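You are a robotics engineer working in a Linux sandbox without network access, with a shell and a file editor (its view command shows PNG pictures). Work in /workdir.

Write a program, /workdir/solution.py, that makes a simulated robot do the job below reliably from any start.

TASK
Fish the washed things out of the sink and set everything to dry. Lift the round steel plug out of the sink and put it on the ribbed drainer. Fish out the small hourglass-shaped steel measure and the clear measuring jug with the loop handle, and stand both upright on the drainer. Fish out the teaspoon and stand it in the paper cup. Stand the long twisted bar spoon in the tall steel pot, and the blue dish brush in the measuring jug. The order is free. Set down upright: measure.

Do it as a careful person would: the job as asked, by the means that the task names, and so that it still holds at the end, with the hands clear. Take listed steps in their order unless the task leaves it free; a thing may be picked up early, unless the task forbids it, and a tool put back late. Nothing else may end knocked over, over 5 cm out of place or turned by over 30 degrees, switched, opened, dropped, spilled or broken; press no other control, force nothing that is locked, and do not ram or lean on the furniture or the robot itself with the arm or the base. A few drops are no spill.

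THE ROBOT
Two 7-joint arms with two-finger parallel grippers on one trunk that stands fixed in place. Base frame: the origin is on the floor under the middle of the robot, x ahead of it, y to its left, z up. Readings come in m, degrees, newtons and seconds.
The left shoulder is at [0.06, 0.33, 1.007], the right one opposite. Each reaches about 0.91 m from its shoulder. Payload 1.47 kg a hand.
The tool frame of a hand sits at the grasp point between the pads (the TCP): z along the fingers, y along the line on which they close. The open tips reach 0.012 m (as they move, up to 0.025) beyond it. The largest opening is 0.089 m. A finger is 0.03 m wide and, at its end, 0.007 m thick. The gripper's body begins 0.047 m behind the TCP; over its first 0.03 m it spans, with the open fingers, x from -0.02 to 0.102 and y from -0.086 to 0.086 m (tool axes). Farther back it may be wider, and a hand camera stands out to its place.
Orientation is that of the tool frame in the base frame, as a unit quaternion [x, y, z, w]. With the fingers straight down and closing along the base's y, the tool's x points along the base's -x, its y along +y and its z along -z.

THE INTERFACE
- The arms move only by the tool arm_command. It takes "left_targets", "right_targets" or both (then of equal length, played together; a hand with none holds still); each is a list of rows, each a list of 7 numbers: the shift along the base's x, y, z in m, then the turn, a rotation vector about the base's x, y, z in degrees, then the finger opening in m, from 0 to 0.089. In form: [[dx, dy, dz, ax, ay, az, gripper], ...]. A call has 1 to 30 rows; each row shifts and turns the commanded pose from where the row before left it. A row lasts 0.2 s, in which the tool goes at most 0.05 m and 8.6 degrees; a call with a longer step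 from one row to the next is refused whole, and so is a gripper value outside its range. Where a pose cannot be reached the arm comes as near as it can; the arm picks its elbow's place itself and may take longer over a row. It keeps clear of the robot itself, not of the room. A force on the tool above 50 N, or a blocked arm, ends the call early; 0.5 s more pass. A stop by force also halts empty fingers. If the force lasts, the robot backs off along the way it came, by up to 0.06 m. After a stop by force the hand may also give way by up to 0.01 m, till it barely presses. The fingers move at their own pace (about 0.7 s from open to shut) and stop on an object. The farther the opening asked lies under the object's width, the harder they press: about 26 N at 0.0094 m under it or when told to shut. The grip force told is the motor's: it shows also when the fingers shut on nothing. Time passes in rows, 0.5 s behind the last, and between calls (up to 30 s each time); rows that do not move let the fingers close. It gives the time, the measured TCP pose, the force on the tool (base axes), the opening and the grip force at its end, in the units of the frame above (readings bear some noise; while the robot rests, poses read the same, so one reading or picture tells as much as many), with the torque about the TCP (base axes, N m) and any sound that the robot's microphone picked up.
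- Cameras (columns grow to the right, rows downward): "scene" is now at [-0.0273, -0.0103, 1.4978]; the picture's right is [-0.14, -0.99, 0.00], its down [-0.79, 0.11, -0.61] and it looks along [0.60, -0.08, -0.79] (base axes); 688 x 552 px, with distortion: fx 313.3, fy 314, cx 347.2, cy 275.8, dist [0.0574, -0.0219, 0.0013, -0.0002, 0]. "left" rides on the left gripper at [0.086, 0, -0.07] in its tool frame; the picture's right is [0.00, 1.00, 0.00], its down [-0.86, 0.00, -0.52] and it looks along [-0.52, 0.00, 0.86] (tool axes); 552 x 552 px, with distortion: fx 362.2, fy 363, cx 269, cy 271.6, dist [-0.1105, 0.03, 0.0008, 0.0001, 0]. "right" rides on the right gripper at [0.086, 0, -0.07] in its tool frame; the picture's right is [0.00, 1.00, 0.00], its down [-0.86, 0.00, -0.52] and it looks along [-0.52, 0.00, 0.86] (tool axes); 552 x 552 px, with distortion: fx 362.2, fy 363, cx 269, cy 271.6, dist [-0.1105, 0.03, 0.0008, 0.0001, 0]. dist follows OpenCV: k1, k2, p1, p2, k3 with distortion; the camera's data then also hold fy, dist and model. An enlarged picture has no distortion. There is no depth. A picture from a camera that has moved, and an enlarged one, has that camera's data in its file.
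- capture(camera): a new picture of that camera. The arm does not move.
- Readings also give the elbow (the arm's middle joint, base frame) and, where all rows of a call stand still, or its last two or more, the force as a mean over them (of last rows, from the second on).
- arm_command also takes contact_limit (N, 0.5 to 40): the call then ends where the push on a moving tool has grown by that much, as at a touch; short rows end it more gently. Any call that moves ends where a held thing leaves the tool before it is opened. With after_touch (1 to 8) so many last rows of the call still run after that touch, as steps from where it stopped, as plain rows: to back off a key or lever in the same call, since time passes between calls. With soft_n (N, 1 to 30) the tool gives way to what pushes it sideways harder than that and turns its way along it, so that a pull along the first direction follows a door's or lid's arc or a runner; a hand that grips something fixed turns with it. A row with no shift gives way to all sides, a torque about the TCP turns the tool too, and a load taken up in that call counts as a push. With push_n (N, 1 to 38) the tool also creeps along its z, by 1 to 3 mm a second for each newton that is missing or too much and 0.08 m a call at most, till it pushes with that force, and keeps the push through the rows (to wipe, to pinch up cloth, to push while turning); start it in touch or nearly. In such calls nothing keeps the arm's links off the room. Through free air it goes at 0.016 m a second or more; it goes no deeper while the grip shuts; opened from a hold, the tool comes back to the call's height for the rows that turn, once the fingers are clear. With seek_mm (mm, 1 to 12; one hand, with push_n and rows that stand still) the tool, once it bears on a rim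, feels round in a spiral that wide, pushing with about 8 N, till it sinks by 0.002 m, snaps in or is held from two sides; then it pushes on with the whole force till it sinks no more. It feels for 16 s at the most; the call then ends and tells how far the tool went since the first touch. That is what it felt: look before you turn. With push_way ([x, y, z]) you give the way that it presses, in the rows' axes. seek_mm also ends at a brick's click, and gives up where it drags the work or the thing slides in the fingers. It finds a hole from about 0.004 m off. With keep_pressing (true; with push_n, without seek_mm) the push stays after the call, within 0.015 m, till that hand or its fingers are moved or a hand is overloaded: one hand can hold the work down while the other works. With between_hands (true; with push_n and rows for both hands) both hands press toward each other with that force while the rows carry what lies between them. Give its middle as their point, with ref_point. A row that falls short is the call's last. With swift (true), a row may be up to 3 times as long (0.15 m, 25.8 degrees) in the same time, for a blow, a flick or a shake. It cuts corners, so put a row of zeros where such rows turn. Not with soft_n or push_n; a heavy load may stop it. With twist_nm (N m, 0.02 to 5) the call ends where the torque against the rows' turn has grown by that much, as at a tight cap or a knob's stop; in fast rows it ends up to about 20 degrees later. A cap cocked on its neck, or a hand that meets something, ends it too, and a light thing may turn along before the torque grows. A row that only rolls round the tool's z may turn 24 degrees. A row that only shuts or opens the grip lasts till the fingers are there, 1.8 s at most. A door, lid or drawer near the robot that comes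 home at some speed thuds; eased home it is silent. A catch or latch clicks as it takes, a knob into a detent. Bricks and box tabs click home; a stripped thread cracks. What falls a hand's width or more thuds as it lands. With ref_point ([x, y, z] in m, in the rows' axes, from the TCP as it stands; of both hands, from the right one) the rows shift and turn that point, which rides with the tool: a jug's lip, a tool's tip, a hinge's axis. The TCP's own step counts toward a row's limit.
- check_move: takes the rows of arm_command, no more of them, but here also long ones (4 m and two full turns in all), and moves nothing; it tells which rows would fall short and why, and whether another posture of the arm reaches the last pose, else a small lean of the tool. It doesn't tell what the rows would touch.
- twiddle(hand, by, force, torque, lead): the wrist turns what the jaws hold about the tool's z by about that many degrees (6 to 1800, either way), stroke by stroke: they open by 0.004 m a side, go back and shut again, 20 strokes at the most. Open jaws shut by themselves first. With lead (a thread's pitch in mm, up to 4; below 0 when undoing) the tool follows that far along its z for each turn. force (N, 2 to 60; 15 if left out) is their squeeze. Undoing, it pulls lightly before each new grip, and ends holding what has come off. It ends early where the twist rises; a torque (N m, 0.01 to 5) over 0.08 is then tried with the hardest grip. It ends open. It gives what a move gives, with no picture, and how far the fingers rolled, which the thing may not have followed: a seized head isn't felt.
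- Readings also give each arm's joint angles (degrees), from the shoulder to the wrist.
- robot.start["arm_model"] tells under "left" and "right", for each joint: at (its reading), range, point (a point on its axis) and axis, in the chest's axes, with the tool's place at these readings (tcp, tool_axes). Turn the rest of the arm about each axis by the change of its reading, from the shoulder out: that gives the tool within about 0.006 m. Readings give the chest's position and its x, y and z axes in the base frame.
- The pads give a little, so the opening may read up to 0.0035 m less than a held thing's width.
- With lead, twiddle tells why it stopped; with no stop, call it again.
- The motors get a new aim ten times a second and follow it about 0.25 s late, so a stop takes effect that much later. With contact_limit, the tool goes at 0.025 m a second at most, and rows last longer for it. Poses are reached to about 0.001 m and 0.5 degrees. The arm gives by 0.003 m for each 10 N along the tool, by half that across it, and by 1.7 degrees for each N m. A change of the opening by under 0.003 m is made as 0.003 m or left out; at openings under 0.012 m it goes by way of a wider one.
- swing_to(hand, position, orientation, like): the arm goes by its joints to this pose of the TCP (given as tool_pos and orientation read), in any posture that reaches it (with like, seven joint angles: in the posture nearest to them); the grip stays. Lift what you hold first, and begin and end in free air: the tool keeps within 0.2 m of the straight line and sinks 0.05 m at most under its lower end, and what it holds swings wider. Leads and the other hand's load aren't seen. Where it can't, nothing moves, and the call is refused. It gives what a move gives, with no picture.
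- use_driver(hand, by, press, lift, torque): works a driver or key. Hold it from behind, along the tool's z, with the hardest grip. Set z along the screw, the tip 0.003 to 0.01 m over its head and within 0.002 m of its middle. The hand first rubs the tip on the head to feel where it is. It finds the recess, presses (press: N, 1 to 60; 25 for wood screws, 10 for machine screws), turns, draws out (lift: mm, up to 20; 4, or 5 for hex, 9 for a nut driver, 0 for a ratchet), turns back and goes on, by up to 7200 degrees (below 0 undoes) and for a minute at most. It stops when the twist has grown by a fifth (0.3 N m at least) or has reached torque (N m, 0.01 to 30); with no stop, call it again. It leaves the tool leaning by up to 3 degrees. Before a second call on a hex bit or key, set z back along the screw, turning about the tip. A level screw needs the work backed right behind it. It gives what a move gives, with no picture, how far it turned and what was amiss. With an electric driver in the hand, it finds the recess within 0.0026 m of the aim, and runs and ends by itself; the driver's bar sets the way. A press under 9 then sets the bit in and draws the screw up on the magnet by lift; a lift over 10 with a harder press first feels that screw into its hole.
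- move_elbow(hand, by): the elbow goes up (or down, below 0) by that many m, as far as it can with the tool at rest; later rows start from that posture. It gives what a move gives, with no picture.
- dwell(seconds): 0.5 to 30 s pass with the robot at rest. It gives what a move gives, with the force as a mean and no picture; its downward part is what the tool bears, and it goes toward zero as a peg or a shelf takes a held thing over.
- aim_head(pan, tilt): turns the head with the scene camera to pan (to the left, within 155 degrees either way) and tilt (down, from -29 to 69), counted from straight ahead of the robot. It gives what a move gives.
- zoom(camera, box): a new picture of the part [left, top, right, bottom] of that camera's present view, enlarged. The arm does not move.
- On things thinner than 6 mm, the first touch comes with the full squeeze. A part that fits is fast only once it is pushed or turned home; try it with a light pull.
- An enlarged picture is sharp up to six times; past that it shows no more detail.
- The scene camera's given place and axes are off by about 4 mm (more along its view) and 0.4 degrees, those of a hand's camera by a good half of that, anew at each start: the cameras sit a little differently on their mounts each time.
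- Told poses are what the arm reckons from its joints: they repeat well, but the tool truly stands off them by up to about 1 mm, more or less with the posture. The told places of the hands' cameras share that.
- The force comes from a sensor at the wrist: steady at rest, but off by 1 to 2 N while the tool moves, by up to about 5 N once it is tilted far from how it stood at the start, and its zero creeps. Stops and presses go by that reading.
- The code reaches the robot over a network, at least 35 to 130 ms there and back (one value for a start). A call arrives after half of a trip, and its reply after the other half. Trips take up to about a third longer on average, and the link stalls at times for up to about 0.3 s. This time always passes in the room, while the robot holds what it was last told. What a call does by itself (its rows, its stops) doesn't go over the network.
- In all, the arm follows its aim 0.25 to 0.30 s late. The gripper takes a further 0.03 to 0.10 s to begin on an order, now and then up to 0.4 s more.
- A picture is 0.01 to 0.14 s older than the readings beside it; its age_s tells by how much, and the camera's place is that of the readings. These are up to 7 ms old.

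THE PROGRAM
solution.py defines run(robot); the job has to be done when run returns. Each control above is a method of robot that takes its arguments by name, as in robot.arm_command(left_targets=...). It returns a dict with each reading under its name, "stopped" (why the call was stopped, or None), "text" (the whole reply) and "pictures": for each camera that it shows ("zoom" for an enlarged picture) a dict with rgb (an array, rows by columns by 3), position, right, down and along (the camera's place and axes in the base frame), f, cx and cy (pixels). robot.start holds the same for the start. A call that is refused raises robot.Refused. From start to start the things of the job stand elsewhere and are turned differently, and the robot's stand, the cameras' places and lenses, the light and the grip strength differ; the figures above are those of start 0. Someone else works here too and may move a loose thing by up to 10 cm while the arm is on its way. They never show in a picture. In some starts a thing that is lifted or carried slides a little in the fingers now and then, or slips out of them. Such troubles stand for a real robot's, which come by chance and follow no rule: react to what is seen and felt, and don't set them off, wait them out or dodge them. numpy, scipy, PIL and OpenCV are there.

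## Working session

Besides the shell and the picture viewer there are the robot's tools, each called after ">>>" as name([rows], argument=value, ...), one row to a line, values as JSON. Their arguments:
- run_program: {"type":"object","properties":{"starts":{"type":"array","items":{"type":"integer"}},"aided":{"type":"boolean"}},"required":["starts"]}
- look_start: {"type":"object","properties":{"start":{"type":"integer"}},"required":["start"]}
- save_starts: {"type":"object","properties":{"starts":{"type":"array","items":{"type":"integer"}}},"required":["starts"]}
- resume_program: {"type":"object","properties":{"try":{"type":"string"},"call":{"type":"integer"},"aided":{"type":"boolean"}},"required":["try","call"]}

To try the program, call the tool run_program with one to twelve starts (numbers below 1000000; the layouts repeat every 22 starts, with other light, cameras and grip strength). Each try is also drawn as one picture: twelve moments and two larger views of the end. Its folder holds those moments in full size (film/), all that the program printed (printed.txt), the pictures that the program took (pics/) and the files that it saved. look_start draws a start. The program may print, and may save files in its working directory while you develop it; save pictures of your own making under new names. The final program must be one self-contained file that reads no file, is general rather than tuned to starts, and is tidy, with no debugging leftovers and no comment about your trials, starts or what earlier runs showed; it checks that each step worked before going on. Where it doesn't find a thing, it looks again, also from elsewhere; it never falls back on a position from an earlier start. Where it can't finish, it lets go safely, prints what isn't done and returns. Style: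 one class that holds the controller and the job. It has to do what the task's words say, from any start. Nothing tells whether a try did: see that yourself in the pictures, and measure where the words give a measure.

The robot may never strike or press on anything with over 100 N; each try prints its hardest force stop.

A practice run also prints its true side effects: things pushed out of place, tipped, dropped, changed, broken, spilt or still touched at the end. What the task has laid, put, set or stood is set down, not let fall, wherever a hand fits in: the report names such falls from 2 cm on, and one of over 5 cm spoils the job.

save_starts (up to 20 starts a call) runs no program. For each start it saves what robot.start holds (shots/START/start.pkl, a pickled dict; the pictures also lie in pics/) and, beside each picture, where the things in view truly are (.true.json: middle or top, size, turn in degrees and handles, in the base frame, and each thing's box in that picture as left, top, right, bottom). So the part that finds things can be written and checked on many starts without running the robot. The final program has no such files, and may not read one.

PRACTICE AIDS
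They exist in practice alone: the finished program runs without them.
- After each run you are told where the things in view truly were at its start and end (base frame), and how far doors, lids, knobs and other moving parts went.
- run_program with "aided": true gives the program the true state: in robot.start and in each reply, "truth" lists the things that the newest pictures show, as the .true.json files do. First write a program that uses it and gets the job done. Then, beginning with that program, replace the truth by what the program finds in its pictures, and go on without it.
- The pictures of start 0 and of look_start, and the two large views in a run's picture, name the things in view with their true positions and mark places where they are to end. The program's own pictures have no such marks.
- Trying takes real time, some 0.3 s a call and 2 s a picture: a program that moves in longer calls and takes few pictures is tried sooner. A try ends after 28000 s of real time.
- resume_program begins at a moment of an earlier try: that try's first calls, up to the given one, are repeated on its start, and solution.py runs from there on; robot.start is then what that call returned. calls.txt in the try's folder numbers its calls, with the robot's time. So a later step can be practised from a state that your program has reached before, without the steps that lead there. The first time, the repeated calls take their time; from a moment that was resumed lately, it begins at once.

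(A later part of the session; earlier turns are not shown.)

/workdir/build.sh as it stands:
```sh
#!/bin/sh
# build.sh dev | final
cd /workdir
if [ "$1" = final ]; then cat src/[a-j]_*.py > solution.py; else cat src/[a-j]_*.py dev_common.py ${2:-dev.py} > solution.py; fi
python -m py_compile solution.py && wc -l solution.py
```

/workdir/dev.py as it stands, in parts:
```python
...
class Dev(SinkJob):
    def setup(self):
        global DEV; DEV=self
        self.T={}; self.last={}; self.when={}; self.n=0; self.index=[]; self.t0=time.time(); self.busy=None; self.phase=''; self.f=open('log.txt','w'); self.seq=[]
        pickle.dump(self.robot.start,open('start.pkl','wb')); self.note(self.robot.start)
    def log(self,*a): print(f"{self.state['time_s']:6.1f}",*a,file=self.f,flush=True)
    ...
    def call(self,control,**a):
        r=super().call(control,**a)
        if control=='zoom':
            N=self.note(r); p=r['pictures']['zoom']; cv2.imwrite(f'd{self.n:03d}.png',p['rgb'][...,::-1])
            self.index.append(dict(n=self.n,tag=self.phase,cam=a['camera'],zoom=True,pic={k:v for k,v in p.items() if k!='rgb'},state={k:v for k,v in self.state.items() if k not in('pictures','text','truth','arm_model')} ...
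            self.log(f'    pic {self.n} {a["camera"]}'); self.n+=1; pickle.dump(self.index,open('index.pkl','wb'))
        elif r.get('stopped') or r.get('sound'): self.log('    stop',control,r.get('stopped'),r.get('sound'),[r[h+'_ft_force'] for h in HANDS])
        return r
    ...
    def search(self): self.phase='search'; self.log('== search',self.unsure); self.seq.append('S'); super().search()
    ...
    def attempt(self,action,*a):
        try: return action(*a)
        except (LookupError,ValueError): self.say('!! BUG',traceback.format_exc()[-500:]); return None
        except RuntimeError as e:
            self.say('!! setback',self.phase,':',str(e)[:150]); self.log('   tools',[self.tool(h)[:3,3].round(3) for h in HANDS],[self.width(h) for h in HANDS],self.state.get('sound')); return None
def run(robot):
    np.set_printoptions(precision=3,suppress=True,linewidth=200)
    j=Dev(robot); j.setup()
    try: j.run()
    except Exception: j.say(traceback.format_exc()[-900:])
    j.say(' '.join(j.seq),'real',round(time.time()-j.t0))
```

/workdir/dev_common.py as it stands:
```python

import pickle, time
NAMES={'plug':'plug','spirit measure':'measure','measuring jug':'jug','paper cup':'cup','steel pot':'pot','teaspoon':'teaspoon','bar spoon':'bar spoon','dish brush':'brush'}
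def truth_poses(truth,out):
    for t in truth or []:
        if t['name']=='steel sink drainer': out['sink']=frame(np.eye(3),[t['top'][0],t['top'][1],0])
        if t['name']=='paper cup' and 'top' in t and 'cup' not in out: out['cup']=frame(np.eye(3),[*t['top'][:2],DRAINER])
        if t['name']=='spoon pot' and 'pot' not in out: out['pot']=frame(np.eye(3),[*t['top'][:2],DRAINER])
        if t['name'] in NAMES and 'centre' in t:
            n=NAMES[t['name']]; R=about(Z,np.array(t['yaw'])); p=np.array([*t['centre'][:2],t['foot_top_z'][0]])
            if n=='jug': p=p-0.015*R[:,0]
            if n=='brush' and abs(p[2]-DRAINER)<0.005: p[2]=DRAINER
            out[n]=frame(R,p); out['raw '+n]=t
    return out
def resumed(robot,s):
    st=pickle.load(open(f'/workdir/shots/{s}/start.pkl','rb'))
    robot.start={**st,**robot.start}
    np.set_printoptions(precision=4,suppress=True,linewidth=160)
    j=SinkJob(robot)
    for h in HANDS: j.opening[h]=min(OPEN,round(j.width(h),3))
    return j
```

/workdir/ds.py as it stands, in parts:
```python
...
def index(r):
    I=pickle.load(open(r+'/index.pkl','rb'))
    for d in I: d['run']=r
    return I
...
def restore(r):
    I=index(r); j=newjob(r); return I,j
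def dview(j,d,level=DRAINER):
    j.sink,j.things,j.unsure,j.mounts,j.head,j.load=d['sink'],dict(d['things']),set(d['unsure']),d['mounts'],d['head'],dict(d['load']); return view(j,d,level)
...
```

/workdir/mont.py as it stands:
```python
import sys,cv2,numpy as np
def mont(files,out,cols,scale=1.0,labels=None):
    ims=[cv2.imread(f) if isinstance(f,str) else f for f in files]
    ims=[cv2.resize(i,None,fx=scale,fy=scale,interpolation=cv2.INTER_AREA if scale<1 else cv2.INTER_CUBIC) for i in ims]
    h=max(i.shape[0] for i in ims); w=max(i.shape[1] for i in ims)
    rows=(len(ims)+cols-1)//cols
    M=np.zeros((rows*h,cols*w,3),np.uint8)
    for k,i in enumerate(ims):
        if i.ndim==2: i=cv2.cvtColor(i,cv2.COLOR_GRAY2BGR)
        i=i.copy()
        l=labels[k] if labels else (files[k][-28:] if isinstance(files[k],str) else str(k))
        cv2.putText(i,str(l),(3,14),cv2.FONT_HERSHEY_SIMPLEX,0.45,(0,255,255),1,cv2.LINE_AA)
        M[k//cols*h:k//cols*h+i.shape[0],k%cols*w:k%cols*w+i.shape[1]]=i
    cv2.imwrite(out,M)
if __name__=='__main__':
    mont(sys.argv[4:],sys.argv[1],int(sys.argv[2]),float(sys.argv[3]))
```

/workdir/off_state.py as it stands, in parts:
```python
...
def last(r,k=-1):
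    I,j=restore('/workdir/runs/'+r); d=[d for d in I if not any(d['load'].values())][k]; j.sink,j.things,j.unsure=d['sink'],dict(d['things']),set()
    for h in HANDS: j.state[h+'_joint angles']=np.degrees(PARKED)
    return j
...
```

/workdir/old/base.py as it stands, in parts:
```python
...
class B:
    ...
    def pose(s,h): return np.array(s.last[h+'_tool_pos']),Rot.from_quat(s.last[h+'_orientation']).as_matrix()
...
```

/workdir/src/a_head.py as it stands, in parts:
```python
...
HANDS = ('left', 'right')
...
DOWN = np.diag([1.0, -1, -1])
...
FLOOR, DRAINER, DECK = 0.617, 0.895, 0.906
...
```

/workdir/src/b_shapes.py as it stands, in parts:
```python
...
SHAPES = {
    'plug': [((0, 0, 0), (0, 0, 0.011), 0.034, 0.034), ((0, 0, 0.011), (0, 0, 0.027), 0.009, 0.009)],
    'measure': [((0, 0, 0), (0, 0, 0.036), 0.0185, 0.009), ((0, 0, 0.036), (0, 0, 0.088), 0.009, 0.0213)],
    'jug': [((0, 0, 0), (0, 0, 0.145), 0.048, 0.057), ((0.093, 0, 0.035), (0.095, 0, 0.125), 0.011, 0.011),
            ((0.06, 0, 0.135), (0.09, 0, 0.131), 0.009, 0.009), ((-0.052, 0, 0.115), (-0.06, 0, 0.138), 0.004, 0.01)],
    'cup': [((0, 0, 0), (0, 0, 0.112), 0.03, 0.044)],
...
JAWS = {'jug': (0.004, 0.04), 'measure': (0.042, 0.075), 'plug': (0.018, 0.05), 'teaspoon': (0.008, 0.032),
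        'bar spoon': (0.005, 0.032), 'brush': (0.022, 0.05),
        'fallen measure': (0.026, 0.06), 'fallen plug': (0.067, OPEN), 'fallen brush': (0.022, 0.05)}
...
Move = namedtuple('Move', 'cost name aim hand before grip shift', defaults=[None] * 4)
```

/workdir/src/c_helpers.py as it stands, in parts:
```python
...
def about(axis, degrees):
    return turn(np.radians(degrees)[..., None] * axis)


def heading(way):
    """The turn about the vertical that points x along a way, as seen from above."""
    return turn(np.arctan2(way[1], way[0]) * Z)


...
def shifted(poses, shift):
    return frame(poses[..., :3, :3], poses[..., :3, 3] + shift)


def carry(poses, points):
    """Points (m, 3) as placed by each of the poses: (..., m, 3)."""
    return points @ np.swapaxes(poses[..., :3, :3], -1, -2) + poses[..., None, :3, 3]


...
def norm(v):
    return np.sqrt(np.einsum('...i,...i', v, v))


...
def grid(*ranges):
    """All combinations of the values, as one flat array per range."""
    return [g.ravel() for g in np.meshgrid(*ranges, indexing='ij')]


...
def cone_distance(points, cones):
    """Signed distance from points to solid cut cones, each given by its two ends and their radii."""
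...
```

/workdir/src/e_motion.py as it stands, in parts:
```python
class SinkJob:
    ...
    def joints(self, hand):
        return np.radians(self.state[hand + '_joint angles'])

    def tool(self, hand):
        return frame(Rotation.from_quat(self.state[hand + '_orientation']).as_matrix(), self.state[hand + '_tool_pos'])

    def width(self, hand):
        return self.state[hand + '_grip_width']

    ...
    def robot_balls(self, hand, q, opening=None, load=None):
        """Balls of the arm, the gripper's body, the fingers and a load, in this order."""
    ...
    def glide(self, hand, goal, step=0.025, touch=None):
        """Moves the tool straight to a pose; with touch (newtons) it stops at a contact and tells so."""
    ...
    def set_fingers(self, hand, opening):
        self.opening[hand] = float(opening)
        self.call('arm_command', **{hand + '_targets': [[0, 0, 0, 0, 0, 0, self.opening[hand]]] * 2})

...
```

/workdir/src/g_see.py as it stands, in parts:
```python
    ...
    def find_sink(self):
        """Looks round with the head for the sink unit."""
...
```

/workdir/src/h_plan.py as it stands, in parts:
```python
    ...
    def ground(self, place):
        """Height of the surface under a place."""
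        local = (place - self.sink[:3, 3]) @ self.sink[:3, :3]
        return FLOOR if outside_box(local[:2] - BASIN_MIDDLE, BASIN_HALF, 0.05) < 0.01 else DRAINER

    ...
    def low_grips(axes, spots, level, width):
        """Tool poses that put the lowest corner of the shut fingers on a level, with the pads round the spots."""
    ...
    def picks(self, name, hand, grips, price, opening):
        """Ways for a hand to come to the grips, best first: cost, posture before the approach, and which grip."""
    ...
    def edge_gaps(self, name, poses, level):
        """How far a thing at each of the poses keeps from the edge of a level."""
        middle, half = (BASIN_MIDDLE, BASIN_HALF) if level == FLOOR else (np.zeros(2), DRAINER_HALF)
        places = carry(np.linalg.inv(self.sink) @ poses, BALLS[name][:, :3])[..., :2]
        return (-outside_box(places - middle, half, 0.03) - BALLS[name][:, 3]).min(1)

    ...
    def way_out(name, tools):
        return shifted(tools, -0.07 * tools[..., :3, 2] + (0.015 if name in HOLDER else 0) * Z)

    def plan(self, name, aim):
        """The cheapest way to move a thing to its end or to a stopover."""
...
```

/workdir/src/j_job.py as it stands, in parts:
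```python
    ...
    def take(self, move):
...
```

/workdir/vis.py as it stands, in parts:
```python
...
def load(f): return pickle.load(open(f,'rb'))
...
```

```bash
cd /workdir && cp dev.py exp1.py && python - <<'E'
s=open('/workdir/exp1.py').read()
s=s[:s.index('def run(robot):')]+'''
VARIANTS=[(-0.038,30,0),(-0.038,15,0),(-0.025,30,0),(0.005,15,0),(0.012,-30,0),(-0.012,-15,0),(-0.038,-4,0),(0.047,-15,0),(-0.012,30,0),(-0.038,42,0)]
class Exp(Dev):
    def check(self,*a,**k): pass
    def glance(self,*a): return []
    def truth_now(self,hand):
        self.call('zoom',camera=hand,box=[0,0,552,552]); 
        if self.when.get('teaspoon')!=self.n-1: self.call('zoom',camera='scene',box=[0,0,688,552])
        t=self.last['teaspoon']; return (np.linalg.inv(self.tool(hand))@np.r_[t['centre'],1])[:3]*1000,t['tilt']
    def trial(self,x,tilt,roll):
        name='teaspoon'; pose=self.things[name]
        x,tl,rl,flip=grid((x,),(tilt,),(roll,),(0,180))
        spine=np.array([end for cone in SHAPES[name][:2] for end in cone[:2]])
        axes=heading(pose[:3,0])@about(X,rl)@about(Y,-tl)@DOWN@about(Z,flip)
        spots=carry(pose,np.stack([x,0*x,np.interp(x,spine[:,0],spine[:,2])],1))
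        bowl=x[0]>0.04; JAWS[name]=(0.026,0.05) if bowl else (0.008,0.032)
        if bowl: spots=spots-axes[:,:,0]*(0.011*np.clip(axes[:,2,0]/0.06,-1,1))[:,None]
        grips=self.low_grips(axes,spots,self.ground(pose[:3,3]),JAWS[name][0])
        opts=[(c,h,b,i) for h in HANDS for c,b,i in self.picks(name,h,grips,np.zeros(2),JAWS[name][1])[:1]]
        if not opts: return 'no pick'
        c,hand,before,i=min(opts,key=lambda o:o[0]+0.3*norm(o[2]-self.joints(o[1])))
        self.hand=hand; self.misses[name].clear(); self.w=[]
        m=Move(c,name,'stopover',hand,before,np.linalg.inv(pose)@grips[i])
        self.take(m); home=self.tool(hand); self.w.append(self.width(hand)); a,ta=self.truth_now(hand)
        for k in range(3): self.call('dwell',seconds=3); self.w.append(self.width(hand))
        b,tb=self.truth_now(hand)
        for k in range(2):
            rows=[[*map(float,d*s),0,0,0,0] for d in (0.02*Z,0.012*X,0.012*Y) for s in (1,-1,-1,1,1,-1,-1,1)]
            r=self.call('arm_command',**{hand+'_targets':rows}); self.w.append(self.width(hand))
            if r['stopped']: raise RuntimeError('shake '+r['stopped'])
        c,tc=self.truth_now(hand)
        self.glide(hand,shifted(home,-0.04*Z),step=0.01); self.glide(hand,shifted(home,-0.052*Z),step=0.002,touch=3)
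        self.load[hand]=None; self.set_fingers(hand,JAWS[name][1]); self.glide(hand,self.way_out(name,self.tool(hand)),step=0.015)
        return f'ok drift {np.round(b-a).astype(int)} {np.round(c-a).astype(int)} tilt {ta} {tb} {tc}'
    def go(self):
        self.find_sink(); self.search(); self.busy='teaspoon'; self.hand='right'
        if self.edge_gaps('teaspoon',self.things['teaspoon'][None],FLOOR)[0]<0.09:
            m=self.plan('teaspoon','stopover')
            if np.isfinite(m.cost): self.attempt(self.take,m); self.attempt(self.put,m.hand); self.hand=m.hand
        for rep in range(2):
            for v in VARIANTS:
                for h in HANDS: self.load[h]=None
                self.attempt(self.back_off,self.hand) ; self.truth_now(self.hand); self.things['teaspoon']=self.T['teaspoon']; self.unsure.clear(); self.busy='teaspoon'; t0=self.last['teaspoon']['tilt']; self.w=[]
                try: out=self.trial(*v)
                except RuntimeError as e: out='FAIL '+str(e)[:70]
                self.log('RESULT',v,'rest',t0,[round(w*1000,1) for w in self.w],out)
    def say(self,*a): self.log(*a)
def run(robot):
    np.set_printoptions(precision=3,suppress=True,linewidth=200)
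    j=Exp(robot); j.setup()
    try: j.go()
    except Exception: print(traceback.format_exc()[-900:])
'''
open('/workdir/exp1.py','w').write(s)
E
./build.sh dev exp1.py; awk '$1>125 && $1<150' runs/021_start75/log.txt | cut -c1-200; awk '$1>270 && $1<330' runs/021_start76/log.txt | cut -c1-200
```

```text
1764 solution.py
 126.4     pic 21 right
 126.4     pic 22 scene
 126.4       follow measure  n2 s 0.92 shift 1.7 err [-2 -1  0] tilt 0/0 was [-3  0  0] tilt 0/0
 126.4 == plan plug end right 2.1 2s real 326
 140.4     swing right 10.6s to [ 0.498 -0.456  0.745]
 140.4     pic 23 right
 140.4     pic 24 scene
 140.4       follow plug  n2 s 1.04 shift 0.3 err [ 0 -1  0] tilt 0/0 was [0 0 0] tilt 0/0
 142.1 !! MOVED plug in reach plug [0.498, -0.456, 0.63] -11.0 0 -> [0.431, -0.468, 0.63] -12.0 0
 142.1     pic 25 right
 142.1     pic 26 scene
 142.1       follow plug  n2 s 0.45 shift 3.0 err [65 14  0] tilt 0/0 was [67 11  0] tilt 0/0
 144.6    reached [ 0.9  0.4 -0.2] tool tilt 0
 146.0    width plug 0.0 15.6
 147.4 !! setback reach plug : the grip missed the plug
 147.4    tools [array([0.283, 0.486, 1.328]), array([ 0.496, -0.454,  0.654])] [0.0888, 0.05] None
 275.6     stop arm_command stopped in row 13 (right hand): the force on the tool changed by as much as was asked; the commanded pose now lies on the row's line, as far along as the tool got None [[-0
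 275.6    short [ 0.7  0.2 -4.4] w 0.008
 279.3     pic 54 right
 279.3     pic 55 scene
 279.3       follow teaspoon  n2 s 0.67 shift 1.6 err [-1  0  0] tilt 0/0 was [-2 -1  0] tilt 0/0
 279.3 == plan teaspoon end left 2.8 1s real 687
 292.4     swing right 13.1s to [ 0.284 -0.486  1.328]
 302.1     swing left 8.5s to [ 0.584 -0.118  0.724]
 302.1     pic 56 left
 302.1     pic 57 scene
 302.1       follow teaspoon  n2 s 0.94 shift 0.9 err [-1  0  0] tilt 0/0 was [-1  0  0] tilt 0/0
 303.9     pic 58 left
 303.9     pic 59 scene
 303.9       follow teaspoon  n2 s 1.00 shift 1.2 err [-1 -1  0] tilt 0/0 was [-1  0  0] tilt 0/0
 308.7     stop arm_command stopped in row 9 (left hand): the force on the tool changed by as much as was asked; the commanded pose now lies on the row's line, as far along as the tool got None [[-0.7
 308.7    short [-0.3  0.2  0.2] w 0.032
 308.7    reached [-0.3  0.2  0.2] tool tilt 30
 310.9    width teaspoon 0.0083 24.1
 312.9 == put teaspoon
 321.1     swing left 8.2s to [0.518 0.531 1.151]
 321.1 !! MOVED measure in put teaspoon [0.453, 0.165, 0.939] 30.0 0 -> [0.467, 0.181, 0.939] 34.0 0
 321.1     pic 60 left
 321.1     pic 61 scene
 321.1    width teaspoon 0.0083 23.7
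 321.1       follow teaspoon held n2 s 0.65 shift 3.8 err [-4  0  0] tilt 68/68 was [0 0 1] tilt 68/68
 321.1       follow cup  n2 s 1.19 shift 0.6 err [-3 -1  0] tilt 0/0 was [-3 -1  0] tilt 0/0
```

```bash
cd /workdir && cat > /tmp/q.py <<'E'
import sys; sys.path.insert(0,'/workdir')
from ds import *
I,j=restore('/workdir/runs/021_start76')
for n in range(48,62):
    d=I[n]; print(n,d['cam'],d['tag'],'measure' in d['seen'],d['T']['raw measure']['centre'],d['state']['time_s'])
for n in (56,58,60):
    dview(j,I[n]); p,r=j.robot_balls('left',j.joints('left')); P=j.things['measure']
    dist=cone_distance((p[0]-P[:3,3])@P[:3,:3],SHAPES['measure'])-r; print(n,dist.min(),dist.argmin(),np.degrees(j.joints('left')))
E
python /tmp/q.py; awk '$1>290 && $1<323' /dev/null; awk '$2>290 && $2<323' runs/021_start76/calls.txt; python mont.py v/a.png 3 0.8 runs/021_start76/d05[7,9].png runs/021_start76/d061.png
```

```text
48 right reach teaspoon True [0.453, 0.165, 0.939] 250.9
49 scene reach teaspoon True [0.453, 0.165, 0.939] 250.9
50 right reach teaspoon True [0.453, 0.165, 0.939] 253.4
51 scene reach teaspoon True [0.453, 0.165, 0.939] 253.4
52 right put teaspoon True [0.453, 0.165, 0.939] 267.8
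53 scene put teaspoon True [0.453, 0.165, 0.939] 267.8
54 right put teaspoon True [0.453, 0.165, 0.939] 279.3
55 scene put teaspoon True [0.453, 0.165, 0.939] 279.3
56 left reach teaspoon True [0.453, 0.165, 0.939] 302.1
57 scene reach teaspoon True [0.453, 0.165, 0.939] 302.1
58 left reach teaspoon True [0.453, 0.165, 0.939] 303.9
59 scene reach teaspoon True [0.453, 0.165, 0.939] 303.9
60 left put teaspoon True [0.467, 0.181, 0.939] 321.1
61 scene put teaspoon True [0.467, 0.181, 0.939] 321.1
56 0.08403931550444671 9 [ 31.3  63.1  27.8  69.6 -65.3  61.1 112. ]
58 0.05551952943907538 10 [ 32.   70.7  24.9  62.6 -66.1  58.5 111.4]
60 0.29976110446822335 27 [ -4.7  14.5  -1.8  74.6 -35.3 105.  -71.8]
187 290.1 s swing_to
188 292.4 s swing_to
189 293.6 s arm_command
190 296.4 s swing_to
191 298.7 s swing_to
192 302.1 s swing_to
193 302.1 s zoom
194 302.2 s zoom
195 303.9 s arm_command
196 303.9 s zoom
197 304.0 s zoom
198 306.3 s arm_command
199 308.7 s arm_command
200 310.9 s arm_command
201 312.9 s arm_command
202 316.2 s swing_to
203 317.9 s swing_to
204 319.5 s swing_to
205 321.1 s swing_to
206 321.2 s zoom
207 321.3 s zoom
208 322.6 s arm_command
```

>>> run_program(starts=[73,72,75,76,68,70], aided=true)

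```text
start 73: the program ran to its end; ended at 81 s after 49 calls; force stops 0; side effects: teaspoon is still touched; picture: runs/022_start73/film.png
truly, at the start (base frame, m): plug middle [0.528, -0.191, 0.63], turned -124.0 degrees; steel sink drainer top [0.531, 0.32, 0.895], turned -90.0 degrees; spirit measure middle [0.381, 0.023, 0.661], turned 73.0 degrees; bar spoon middle [0.31, 0.25, 0.899], turned 90.0 degrees; teaspoon middle [0.331, -0.222, 0.624], turned -128.0 degrees; paper cup top [0.572, 0.196, 0.9], turned -27.0 degrees; measuring jug middle [0.627, -0.349, 0.689], turned -159.0 degrees; dish brush middle [0.599, 0.452, 0.915], turned 100.0 degrees; jug top [0.641, -0.344, 0.621], turned -159.0 degrees; steel pot middle [0.41, 0.197, 0.96], turned 149.0 degrees; paper cup middle [0.572, 0.196, 0.951], turned -27.0 degrees; steel sink hot tap head middle [0.796, -0.113, 1.073], turned to 0.0 degrees (shut 0.0, open 85.0)
truly, at the end (base frame, m): plug middle [0.528, -0.191, 0.63], turned -124.0 degrees; steel sink drainer top [0.531, 0.32, 0.895], turned -90.0 degrees; spirit measure middle [0.381, 0.023, 0.661], turned 73.0 degrees; bar spoon middle [0.31, 0.25, 0.899], turned 90.0 degrees; teaspoon middle [0.381, -0.328, 0.684], turned -120.0 degrees; paper cup top [0.572, 0.196, 0.9], turned -27.0 degrees; measuring jug middle [0.627, -0.349, 0.689], turned -159.0 degrees; dish brush middle [0.599, 0.452, 0.915], turned 100.0 degrees; jug top [0.641, -0.344, 0.621], turned -159.0 degrees
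truly, parts that move: steel sink hot tap head turns from 0 (shut) to 85 (open) degrees: 0 at the start, 0 to 0 on the way, 0 at the end; steel sink cold tap head turns from 0 (shut) to 85 (open) degrees: 0 at the start, 0 to 0 on the way, 0 at the end; spray bottle trigger turns from 0 (shut) to 20 (open) degrees: -0 at the start, -0 to -0 on the way, -0 at the end

start 72: the program ran to its end; ended at 428 s after 221 calls; force stops 0; side effects: none; picture: runs/022_start72/film.png
truly, at the start (base frame, m): plug middle [0.486, -0.153, 0.63], turned 90.0 degrees; steel sink drainer top [0.481, 0.37, 0.895], turned -90.0 degrees; spirit measure middle [0.521, 0.053, 0.661], turned -129.0 degrees; bar spoon middle [0.26, 0.3, 0.899], turned 90.0 degrees; spoon pot top [0.526, 0.313, 0.899], turned -101.0 degrees; teaspoon middle [0.492, -0.084, 0.624], turned -176.0 degrees; paper cup top [0.351, 0.46, 0.9], turned -140.0 degrees; measuring jug middle [0.37, -0.307, 0.689], turned -18.0 degrees; dish brush middle [0.576, 0.496, 0.915], turned -36.0 degrees; paper cup middle [0.351, 0.46, 0.951], turned -140.0 degrees; steel pot middle [0.526, 0.313, 0.96], turned -101.0 degrees
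truly, at the end (base frame, m): plug middle [0.505, -0.166, 0.63], turned 92.0 degrees; steel sink drainer top [0.481, 0.37, 0.895], turned -90.0 degrees; spirit measure middle [0.521, 0.053, 0.661], turned -129.0 degrees; bar spoon middle [0.26, 0.3, 0.899], turned 90.0 degrees; teaspoon middle [0.503, -0.084, 0.624], turned -119.0 degrees; paper cup top [0.351, 0.46, 0.9], turned -140.0 degrees; measuring jug middle [0.37, -0.307, 0.689], turned -18.0 degrees; dish brush middle [0.576, 0.496, 0.915], turned -36.0 degrees; jug top [0.356, -0.302, 0.621], turned -18.0 degrees; steel sink hot tap head middle [0.746, -0.063, 1.073], turned to 0.0 degrees (shut 0.0, open 85.0); steel sink cold tap head middle [0.746, -0.243, 1.073], turned to 0.0 degrees (shut 0.0, open 85.0); steel pot middle [0.526, 0.313, 0.96], turned -101.0 degrees
truly, parts that move: steel sink cold tap head turns from 0 (shut) to 85 (open) degrees: 0 at the start, 0 to 0 on the way, 0 at the end; steel sink hot tap head turns from 0 (shut) to 85 (open) degrees: 0 at the start, 0 to 0 on the way, 0 at the end

start 75: the program ran to its end; ended at 96 s after 53 calls; force stops 0; side effects: teaspoon is still touched; picture: runs/022_start75/film.png
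truly, at the start (base frame, m): plug middle [0.498, -0.456, 0.63], turned -11.0 degrees; steel sink drainer top [0.481, 0.07, 0.895], turned -90.0 degrees; spirit measure middle [0.656, -0.398, 0.661], turned -139.0 degrees; bar spoon middle [0.315, -0.075, 0.9], turned -46.0 degrees; teaspoon middle [0.327, -0.27, 0.624], turned 171.0 degrees; paper cup top [0.524, 0.031, 0.9], turned -153.0 degrees; measuring jug middle [0.423, -0.633, 0.689], turned -160.0 degrees; dish brush middle [0.393, 0.178, 0.915], turned 88.0 degrees; jug top [0.437, -0.628, 0.621], turned -160.0 degrees; paper cup middle [0.524, 0.031, 0.951], turned -153.0 degrees; steel pot middle [0.5, -0.121, 0.96], turned -162.0 degrees
truly, at the end (base frame, m): plug middle [0.498, -0.456, 0.63], turned -11.0 degrees; steel sink drainer top [0.481, 0.07, 0.895], turned -90.0 degrees; spirit measure middle [0.656, -0.398, 0.661], turned -139.0 degrees; bar spoon middle [0.315, -0.075, 0.9], turned -46.0 degrees; teaspoon middle [0.605, 0.22, 0.963], turned 0.0 degrees; measuring jug middle [0.423, -0.633, 0.689], turned -160.0 degrees; dish brush middle [0.393, 0.178, 0.915], turned 88.0 degrees; paper cup middle [0.524, 0.031, 0.951], turned -153.0 degrees; washing-up liquid middle [0.5, 0.55, 0.962], turned -100.0 degrees; steel pot middle [0.5, -0.121, 0.96], turned -162.0 degrees
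truly, parts that move: steel sink hot tap head turns from 0 (shut) to 85 (open) degrees: 0 at the start, 0 to 0 on the way, 0 at the end; steel sink cold tap head turns from 0 (shut) to 85 (open) degrees: 0 at the start, 0 to 0 on the way, 0 at the end; spray bottle trigger turns from 0 (shut) to 20 (open) degrees: -0 at the start, -0 to -0 on the way, -0 at the end

start 76: the program ran to its end; ended at 64 s after 28 calls; force stops 0; side effects: none; picture: runs/022_start76/film.png
truly, at the start (base frame, m): plug middle [0.657, -0.19, 0.63], turned 126.0 degrees; steel sink drainer top [0.631, 0.32, 0.895], turned -90.0 degrees; spirit measure middle [0.775, -0.024, 0.661], turned 0.0 degrees; bar spoon middle [0.478, 0.172, 0.9], turned 148.0 degrees; spoon pot top [0.683, 0.215, 0.899], turned 166.0 degrees; teaspoon middle [0.508, -0.062, 0.624], turned -45.0 degrees; paper cup top [0.528, 0.521, 0.9], turned 165.0 degrees; measuring jug middle [0.486, -0.268, 0.689], turned 96.0 degrees; dish brush middle [0.736, 0.467, 0.915], turned -5.0 degrees; jug top [0.488, -0.283, 0.621], turned 96.0 degrees; steel pot middle [0.683, 0.215, 0.96], turned 166.0 degrees
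truly, at the end (base frame, m): plug middle [0.657, -0.19, 0.63], turned 126.0 degrees; steel sink drainer top [0.631, 0.32, 0.895], turned -90.0 degrees; spirit measure middle [0.775, -0.024, 0.661], turned 0.0 degrees; bar spoon middle [0.478, 0.172, 0.9], turned 148.0 degrees; spoon pot top [0.683, 0.215, 0.899], turned 166.0 degrees; teaspoon middle [0.471, -0.026, 0.624], turned -46.0 degrees; paper cup top [0.528, 0.521, 0.9], turned 165.0 degrees; measuring jug middle [0.486, -0.268, 0.689], turned 96.0 degrees; dish brush middle [0.736, 0.467, 0.915], turned -5.0 degrees; jug top [0.488, -0.283, 0.621], turned 96.0 degrees; steel pot middle [0.683, 0.215, 0.96], turned 166.0 degrees
truly, parts that move: steel sink hot tap head turns from 0 (shut) to 85 (open) degrees: 0 at the start, 0 to 0 on the way, 0 at the end
Traceback (most recent call last):
  File "solution.py", line 1763, in run
    try: j.go()
         ~~~~^^
  File "solution.py", line 1751, in go
    if np.isfinite(m.cost): self.attempt(self.take,m); self.attempt(self.put,m.hand); self.hand=m.hand
                                                       ~~~~~~~~~~~~^^^^^^^^^^^^^^^^^
  File "solution.py", line 1709, in attempt
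    try: return action(*a)
                ~~~~~~^^^^
  File "solution.py", line 1697, in put
    def put(self,hand): self.phase='put '+self.held(); self.log('== put',self.held()); super().put(hand); self.busy=None
                                   ~~~~~~^~~~~~~~~~~~
TypeError: can only concatenate str (not "NoneType") to str

start 68: the program ran to its end; ended at 616 s after 291 calls; force stops 0; side effects: none; picture: runs/022_start68/film.png
truly, at the start (base frame, m): plug middle [0.538, -0.195, 0.63], turned -94.0 degrees; steel sink drainer top [0.531, 0.32, 0.895], turned -90.0 degrees; spirit measure middle [0.579, -0.107, 0.661], turned -137.0 degrees; bar spoon middle [0.31, 0.25, 0.899], turned 90.0 degrees; teaspoon middle [0.376, -0.106, 0.624], turned 106.0 degrees; paper cup top [0.544, 0.274, 0.9], turned 89.0 degrees; measuring jug middle [0.444, -0.357, 0.689], turned -49.0 degrees; dish brush middle [0.67, 0.478, 0.915], turned 129.0 degrees; jug top [0.434, -0.346, 0.621], turned -49.0 degrees; steel pot middle [0.513, 0.124, 0.96], turned 59.0 degrees; paper cup middle [0.544, 0.274, 0.951], turned 89.0 degrees; steel sink hot tap head middle [0.796, -0.113, 1.073], turned to 0.0 degrees (shut 0.0, open 85.0); steel sink cold tap head middle [0.796, -0.293, 1.073], turned to 0.0 degrees (shut 0.0, open 85.0)
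truly, at the end (base frame, m): plug middle [0.538, -0.195, 0.63], turned -94.0 degrees; steel sink drainer top [0.531, 0.32, 0.895], turned -90.0 degrees; spirit measure middle [0.579, -0.107, 0.661], turned -137.0 degrees; bar spoon middle [0.31, 0.25, 0.899], turned 90.0 degrees; spoon pot top [0.513, 0.124, 0.899], turned 59.0 degrees; teaspoon middle [0.693, 0.232, 0.902], turned -103.0 degrees; paper cup top [0.544, 0.274, 0.9], turned 89.0 degrees; measuring jug middle [0.444, -0.357, 0.689], turned -49.0 degrees; dish brush middle [0.67, 0.478, 0.915], turned 129.0 degrees; jug top [0.434, -0.346, 0.621], turned -49.0 degrees; paper cup middle [0.544, 0.274, 0.951], turned 89.0 degrees; steel pot middle [0.513, 0.124, 0.96], turned 59.0 degrees; steel sink hot tap head middle [0.796, -0.113, 1.073], turned to 0.0 degrees (shut 0.0, open 85.0)
truly, parts that move: steel sink hot tap head turns from 0 (shut) to 85 (open) degrees: 0 at the start, 0 to 0 on the way, 0 at the end; steel sink cold tap head turns from 0 (shut) to 85 (open) degrees: 0 at the start, 0 to 0 on the way, 0 at the end

start 70: the program ran to its end; ended at 637 s after 304 calls; force stops 0; side effects: none; picture: runs/022_start70/film.png
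truly, at the start (base frame, m): plug middle [0.574, -0.241, 0.63], turned -92.0 degrees; steel sink drainer top [0.581, 0.27, 0.895], turned -90.0 degrees; spirit measure middle [0.751, -0.138, 0.661], turned -88.0 degrees; bar spoon middle [0.497, 0.235, 0.899], turned 158.0 degrees; teaspoon middle [0.667, -0.208, 0.624], turned -82.0 degrees; paper cup top [0.367, 0.432, 0.9], turned 90.0 degrees; measuring jug middle [0.496, -0.426, 0.689], turned -9.0 degrees; dish brush middle [0.547, 0.433, 0.915], turned -29.0 degrees; jug top [0.481, -0.424, 0.621], turned -9.0 degrees; paper cup middle [0.367, 0.432, 0.951], turned 90.0 degrees; steel pot middle [0.647, 0.109, 0.96], turned 86.0 degrees
truly, at the end (base frame, m): plug middle [0.574, -0.241, 0.63], turned -92.0 degrees; steel sink drainer top [0.581, 0.27, 0.895], turned -90.0 degrees; spirit measure middle [0.751, -0.138, 0.661], turned -88.0 degrees; bar spoon middle [0.497, 0.235, 0.899], turned 158.0 degrees; teaspoon middle [0.644, -0.224, 0.624], turned -110.0 degrees; paper cup top [0.367, 0.432, 0.9], turned 90.0 degrees; measuring jug middle [0.496, -0.426, 0.689], turned -9.0 degrees; dish brush middle [0.547, 0.433, 0.915], turned -29.0 degrees; jug top [0.481, -0.424, 0.621], turned -9.0 degrees; steel pot middle [0.647, 0.109, 0.96], turned 86.0 degrees; paper cup middle [0.367, 0.432, 0.951], turned 90.0 degrees; steel sink hot tap head middle [0.846, -0.163, 1.073], turned to 0.0 degrees (shut 0.0, open 85.0); steel sink cold tap head middle [0.846, -0.343, 1.073], turned to 0.0 degrees (shut 0.0, open 85.0)
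truly, parts that move: spray bottle trigger turns from 0 (shut) to 20 (open) degrees: -0 at the start, -0 to -0 on the way, -0 at the end; steel sink hot tap head turns from 0 (shut) to 85 (open) degrees: 0 at the start, 0 to 0 on the way, 0 at the end; steel sink cold tap head turns from 0 (shut) to 85 (open) degrees: 0 at the start, 0 to 0 on the way, 0 at the end
```

```bash
cd /workdir; for s in 68 70 72; do echo $s; grep -h RESULT runs/022_start$s/log.txt | grep -v "no pick" | cut -c1-170; done; for s in 73 75; do tail -3 runs/022_start$s/log.txt | cut -c1-200; done; grep -v "sight\|pic" runs/022_start76/log.txt | tail -8 | cut -c1-200
```

```text
68
 130.4 RESULT (-0.038, 15, 0) rest 3 [7.0, 7.0, 7.0, 7.0, 7.0, 7.0] ok drift [0 0 0] [1 0 0] tilt 0 1 1
 171.4 RESULT (-0.025, 30, 0) rest 0 [7.7, 7.7, 7.7, 7.7, 7.7, 7.7] ok drift [0 0 1] [ 0 -1  0] tilt 1 2 2
 212.0 RESULT (0.005, 15, 0) rest 0 [6.4, 6.4, 6.4, 6.4, 6.4, 6.4] ok drift [0 0 0] [-1  1  0] tilt 12 12 12
 257.1 RESULT (-0.012, -15, 0) rest 13 [7.0, 7.0, 7.0, 7.0, 7.0, 7.0] ok drift [0 0 0] [1 0 0] tilt 8 8 8
 298.6 RESULT (-0.038, -4, 0) rest 13 [3.5, 3.5, 3.5, 3.5, 3.5, 3.5] ok drift [0 0 0] [0 0 0] tilt 87 87 88
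 310.6 RESULT (0.047, -15, 0) rest 13 [] FAIL the grip missed the teaspoon
 362.4 RESULT (-0.038, 15, 0) rest 13 [8.3, 8.3, 8.3, 8.3, 8.3, 8.3] ok drift [0 0 0] [0 1 0] tilt 14 14 15
 403.1 RESULT (0.005, 15, 0) rest 5 [6.4, 6.4, 6.4, 6.4, 6.4, 6.4] ok drift [0 0 1] [0 0 0] tilt 18 18 18
 449.0 RESULT (0.012, -30, 0) rest 18 [6.1, 6.1, 6.1, 6.1, 6.1, 6.1] ok drift [1 0 0] [0 0 1] tilt 14 14 14
 489.7 RESULT (-0.012, -15, 0) rest 18 [2.9, 2.9, 2.9, 2.9, 2.9, 2.9] ok drift [0 0 0] [-1  1 -1] tilt 91 91 91
 529.9 RESULT (-0.038, -4, 0) rest 13 [3.5, 3.5, 3.5, 3.5, 3.5, 3.5] ok drift [0 0 1] [0 0 0] tilt 83 84 85
 570.2 RESULT (0.047, -15, 0) rest 13 [5.1, 5.1, 5.1, 5.1, 5.1, 5.1] ok drift [0 0 0] [ 0  0 -1] tilt 42 42 41
 616.2 RESULT (-0.012, 30, 0) rest 13 [6.7, 6.7, 6.7, 6.7, 6.7, 6.7] ok drift [ 0  0 -1] [ 0  0 -1] tilt 13 13 13
70
  88.6 RESULT (-0.038, 15, 0) rest 0 [8.4, 8.4, 8.4, 8.4, 8.4, 8.4] ok drift [0 0 0] [0 0 0] tilt 8 9 10
 129.4 RESULT (0.005, 15, 0) rest 13 [3.2, 3.2, 3.2, 3.2, 3.2, 3.2] ok drift [ 0 -1  0] [1 0 0] tilt 86 86 86
 177.1 RESULT (0.012, -30, 0) rest 0 [6.0, 6.0, 6.0, 6.0, 6.0, 6.0] ok drift [0 0 0] [ 0 -1  0] tilt 2 2 2
 220.1 RESULT (-0.012, -15, 0) rest 0 [7.2, 7.2, 7.2, 7.2, 7.2, 7.2] ok drift [0 0 0] [ 1  0 -1] tilt 1 1 1
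 260.6 RESULT (-0.038, -4, 0) rest 0 [8.4, 8.4, 8.4, 8.4, 8.4, 8.4] ok drift [0 1 0] [1 1 1] tilt 2 2 2
 304.3 RESULT (0.047, -15, 0) rest 0 [28.4, 28.4, 28.4, 28.4, 28.4, 28.4] ok drift [ 0 -1  0] [ 0 -1  1] tilt 0 0 0
 363.5 RESULT (-0.012, 30, 0) rest 0 [6.8, 6.8, 6.8, 6.8, 6.8, 6.8] ok drift [0 0 0] [-1  0  0] tilt 1 0 0
 405.1 RESULT (-0.038, 15, 0) rest 0 [8.4, 8.4, 8.4, 8.4, 8.4, 8.4] ok drift [0 0 0] [-1  0  0] tilt 8 9 10
 446.6 RESULT (0.005, 15, 0) rest 13 [6.8, 6.8, 6.8, 6.8, 6.8, 6.8] ok drift [0 0 0] [0 1 0] tilt 13 13 13
 495.9 RESULT (0.012, -30, 0) rest 13 [6.0, 6.0, 6.0, 6.0, 6.0, 6.0] ok drift [ 0  0 -1] [0 0 0] tilt 10 10 10
 538.4 RESULT (-0.012, -15, 0) rest 13 [7.2, 7.2, 7.2, 7.2, 7.2, 7.2] ok drift [0 0 0] [0 0 1] tilt 8 8 8
 580.1 RESULT (-0.038, -4, 0) rest 13 [4.0, 4.0, 4.0, 4.0, 4.0, 4.0] ok drift [0 0 0] [ 1  0 -1] tilt 85 85 85
 637.0 RESULT (-0.012, 30, 0) rest 18 [6.8, 6.8, 6.8, 6.8, 6.8, 6.8] ok drift [ 0  1 -1] [ 0  1 -1] tilt 17 17 18
72
  83.5 RESULT (0.005, 15, 0) rest 0 [6.8, 6.8, 6.8, 6.8, 6.8, 6.8] ok drift [0 0 0] [0 0 0] tilt 0 0 0
 139.6 RESULT (0.012, -30, 0) rest 0 [6.0, 6.0, 6.0, 6.0, 6.0, 6.0] ok drift [0 0 0] [ 1 -1  0] tilt 5 5 5
 180.1 RESULT (-0.012, -15, 0) rest 0 [7.2, 7.2, 7.2, 7.2, 7.2, 7.2] ok drift [0 0 0] [ 0 -1  0] tilt 0 0 0
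 210.2 RESULT (-0.038, -4, 0) rest 0 [8.4, 8.4, 8.4, 8.4, 8.4, 0.0] FAIL shake stopped in row 6 (left hand): the held thing left the tool; the 
 271.1 RESULT (-0.012, 30, 0) rest 18 [6.8, 6.8, 6.8, 6.8, 6.8, 6.8] ok drift [0 0 0] [0 0 0] tilt 14 14 14
 314.2 RESULT (-0.038, 15, 0) rest 18 [8.4, 8.4, 8.4, 8.4, 8.4, 8.4] ok drift [0 0 1] [0 0 0] tilt 17 17 17
 356.9 RESULT (-0.025, 30, 0) rest 18 [7.6, 7.6, 7.6, 7.6, 7.6, 7.6] ok drift [0 1 0] [0 0 0] tilt 16 16 17
 409.7 RESULT (-0.012, -15, 0) rest 18 [2.8, 2.8, 2.8, 2.8, 2.8, 2.8] ok drift [0 1 0] [-3  0  1] tilt 91 91 91
 425.0 RESULT (-0.038, -4, 0) rest 30 [] FAIL the left arm stopped: stopped in row 6 (left hand): the held thing lef
  78.7 RESULT (-0.012, 30, 0) rest 0 [] no pick
  78.7     pic 26 right
  78.7 RESULT (-0.038, 42, 0) rest 0 [] no pick
  94.3 RESULT (-0.012, 30, 0) rest 0 [] no pick
  94.3     pic 26 right
  94.3 RESULT (-0.038, 42, 0) rest 0 [] no pick
  26.5    locate teaspoon [-1  0  0] tilt 0/0  
  55.5     swing left 5.5s to [ 0.512 -0.066  0.732]
  61.8     stop arm_command stopped in row 9 (left hand): the force on the tool changed by as much as was asked; the commanded pose now lies on the row's line, as far along as the tool got None [[-0.2
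  61.8    short [ 0. -0.  0.] w 0.0317
  61.8    reached [ 0. -0.  0.] tool tilt 15
  63.0    width teaspoon 0.0285 23.6
  64.2 !! setback reach teaspoon : the grip missed the teaspoon
  64.2    tools [array([ 0.495, -0.05 ,  0.645]), array([ 0.283, -0.486,  1.328])] [0.032, 0.089] None
```

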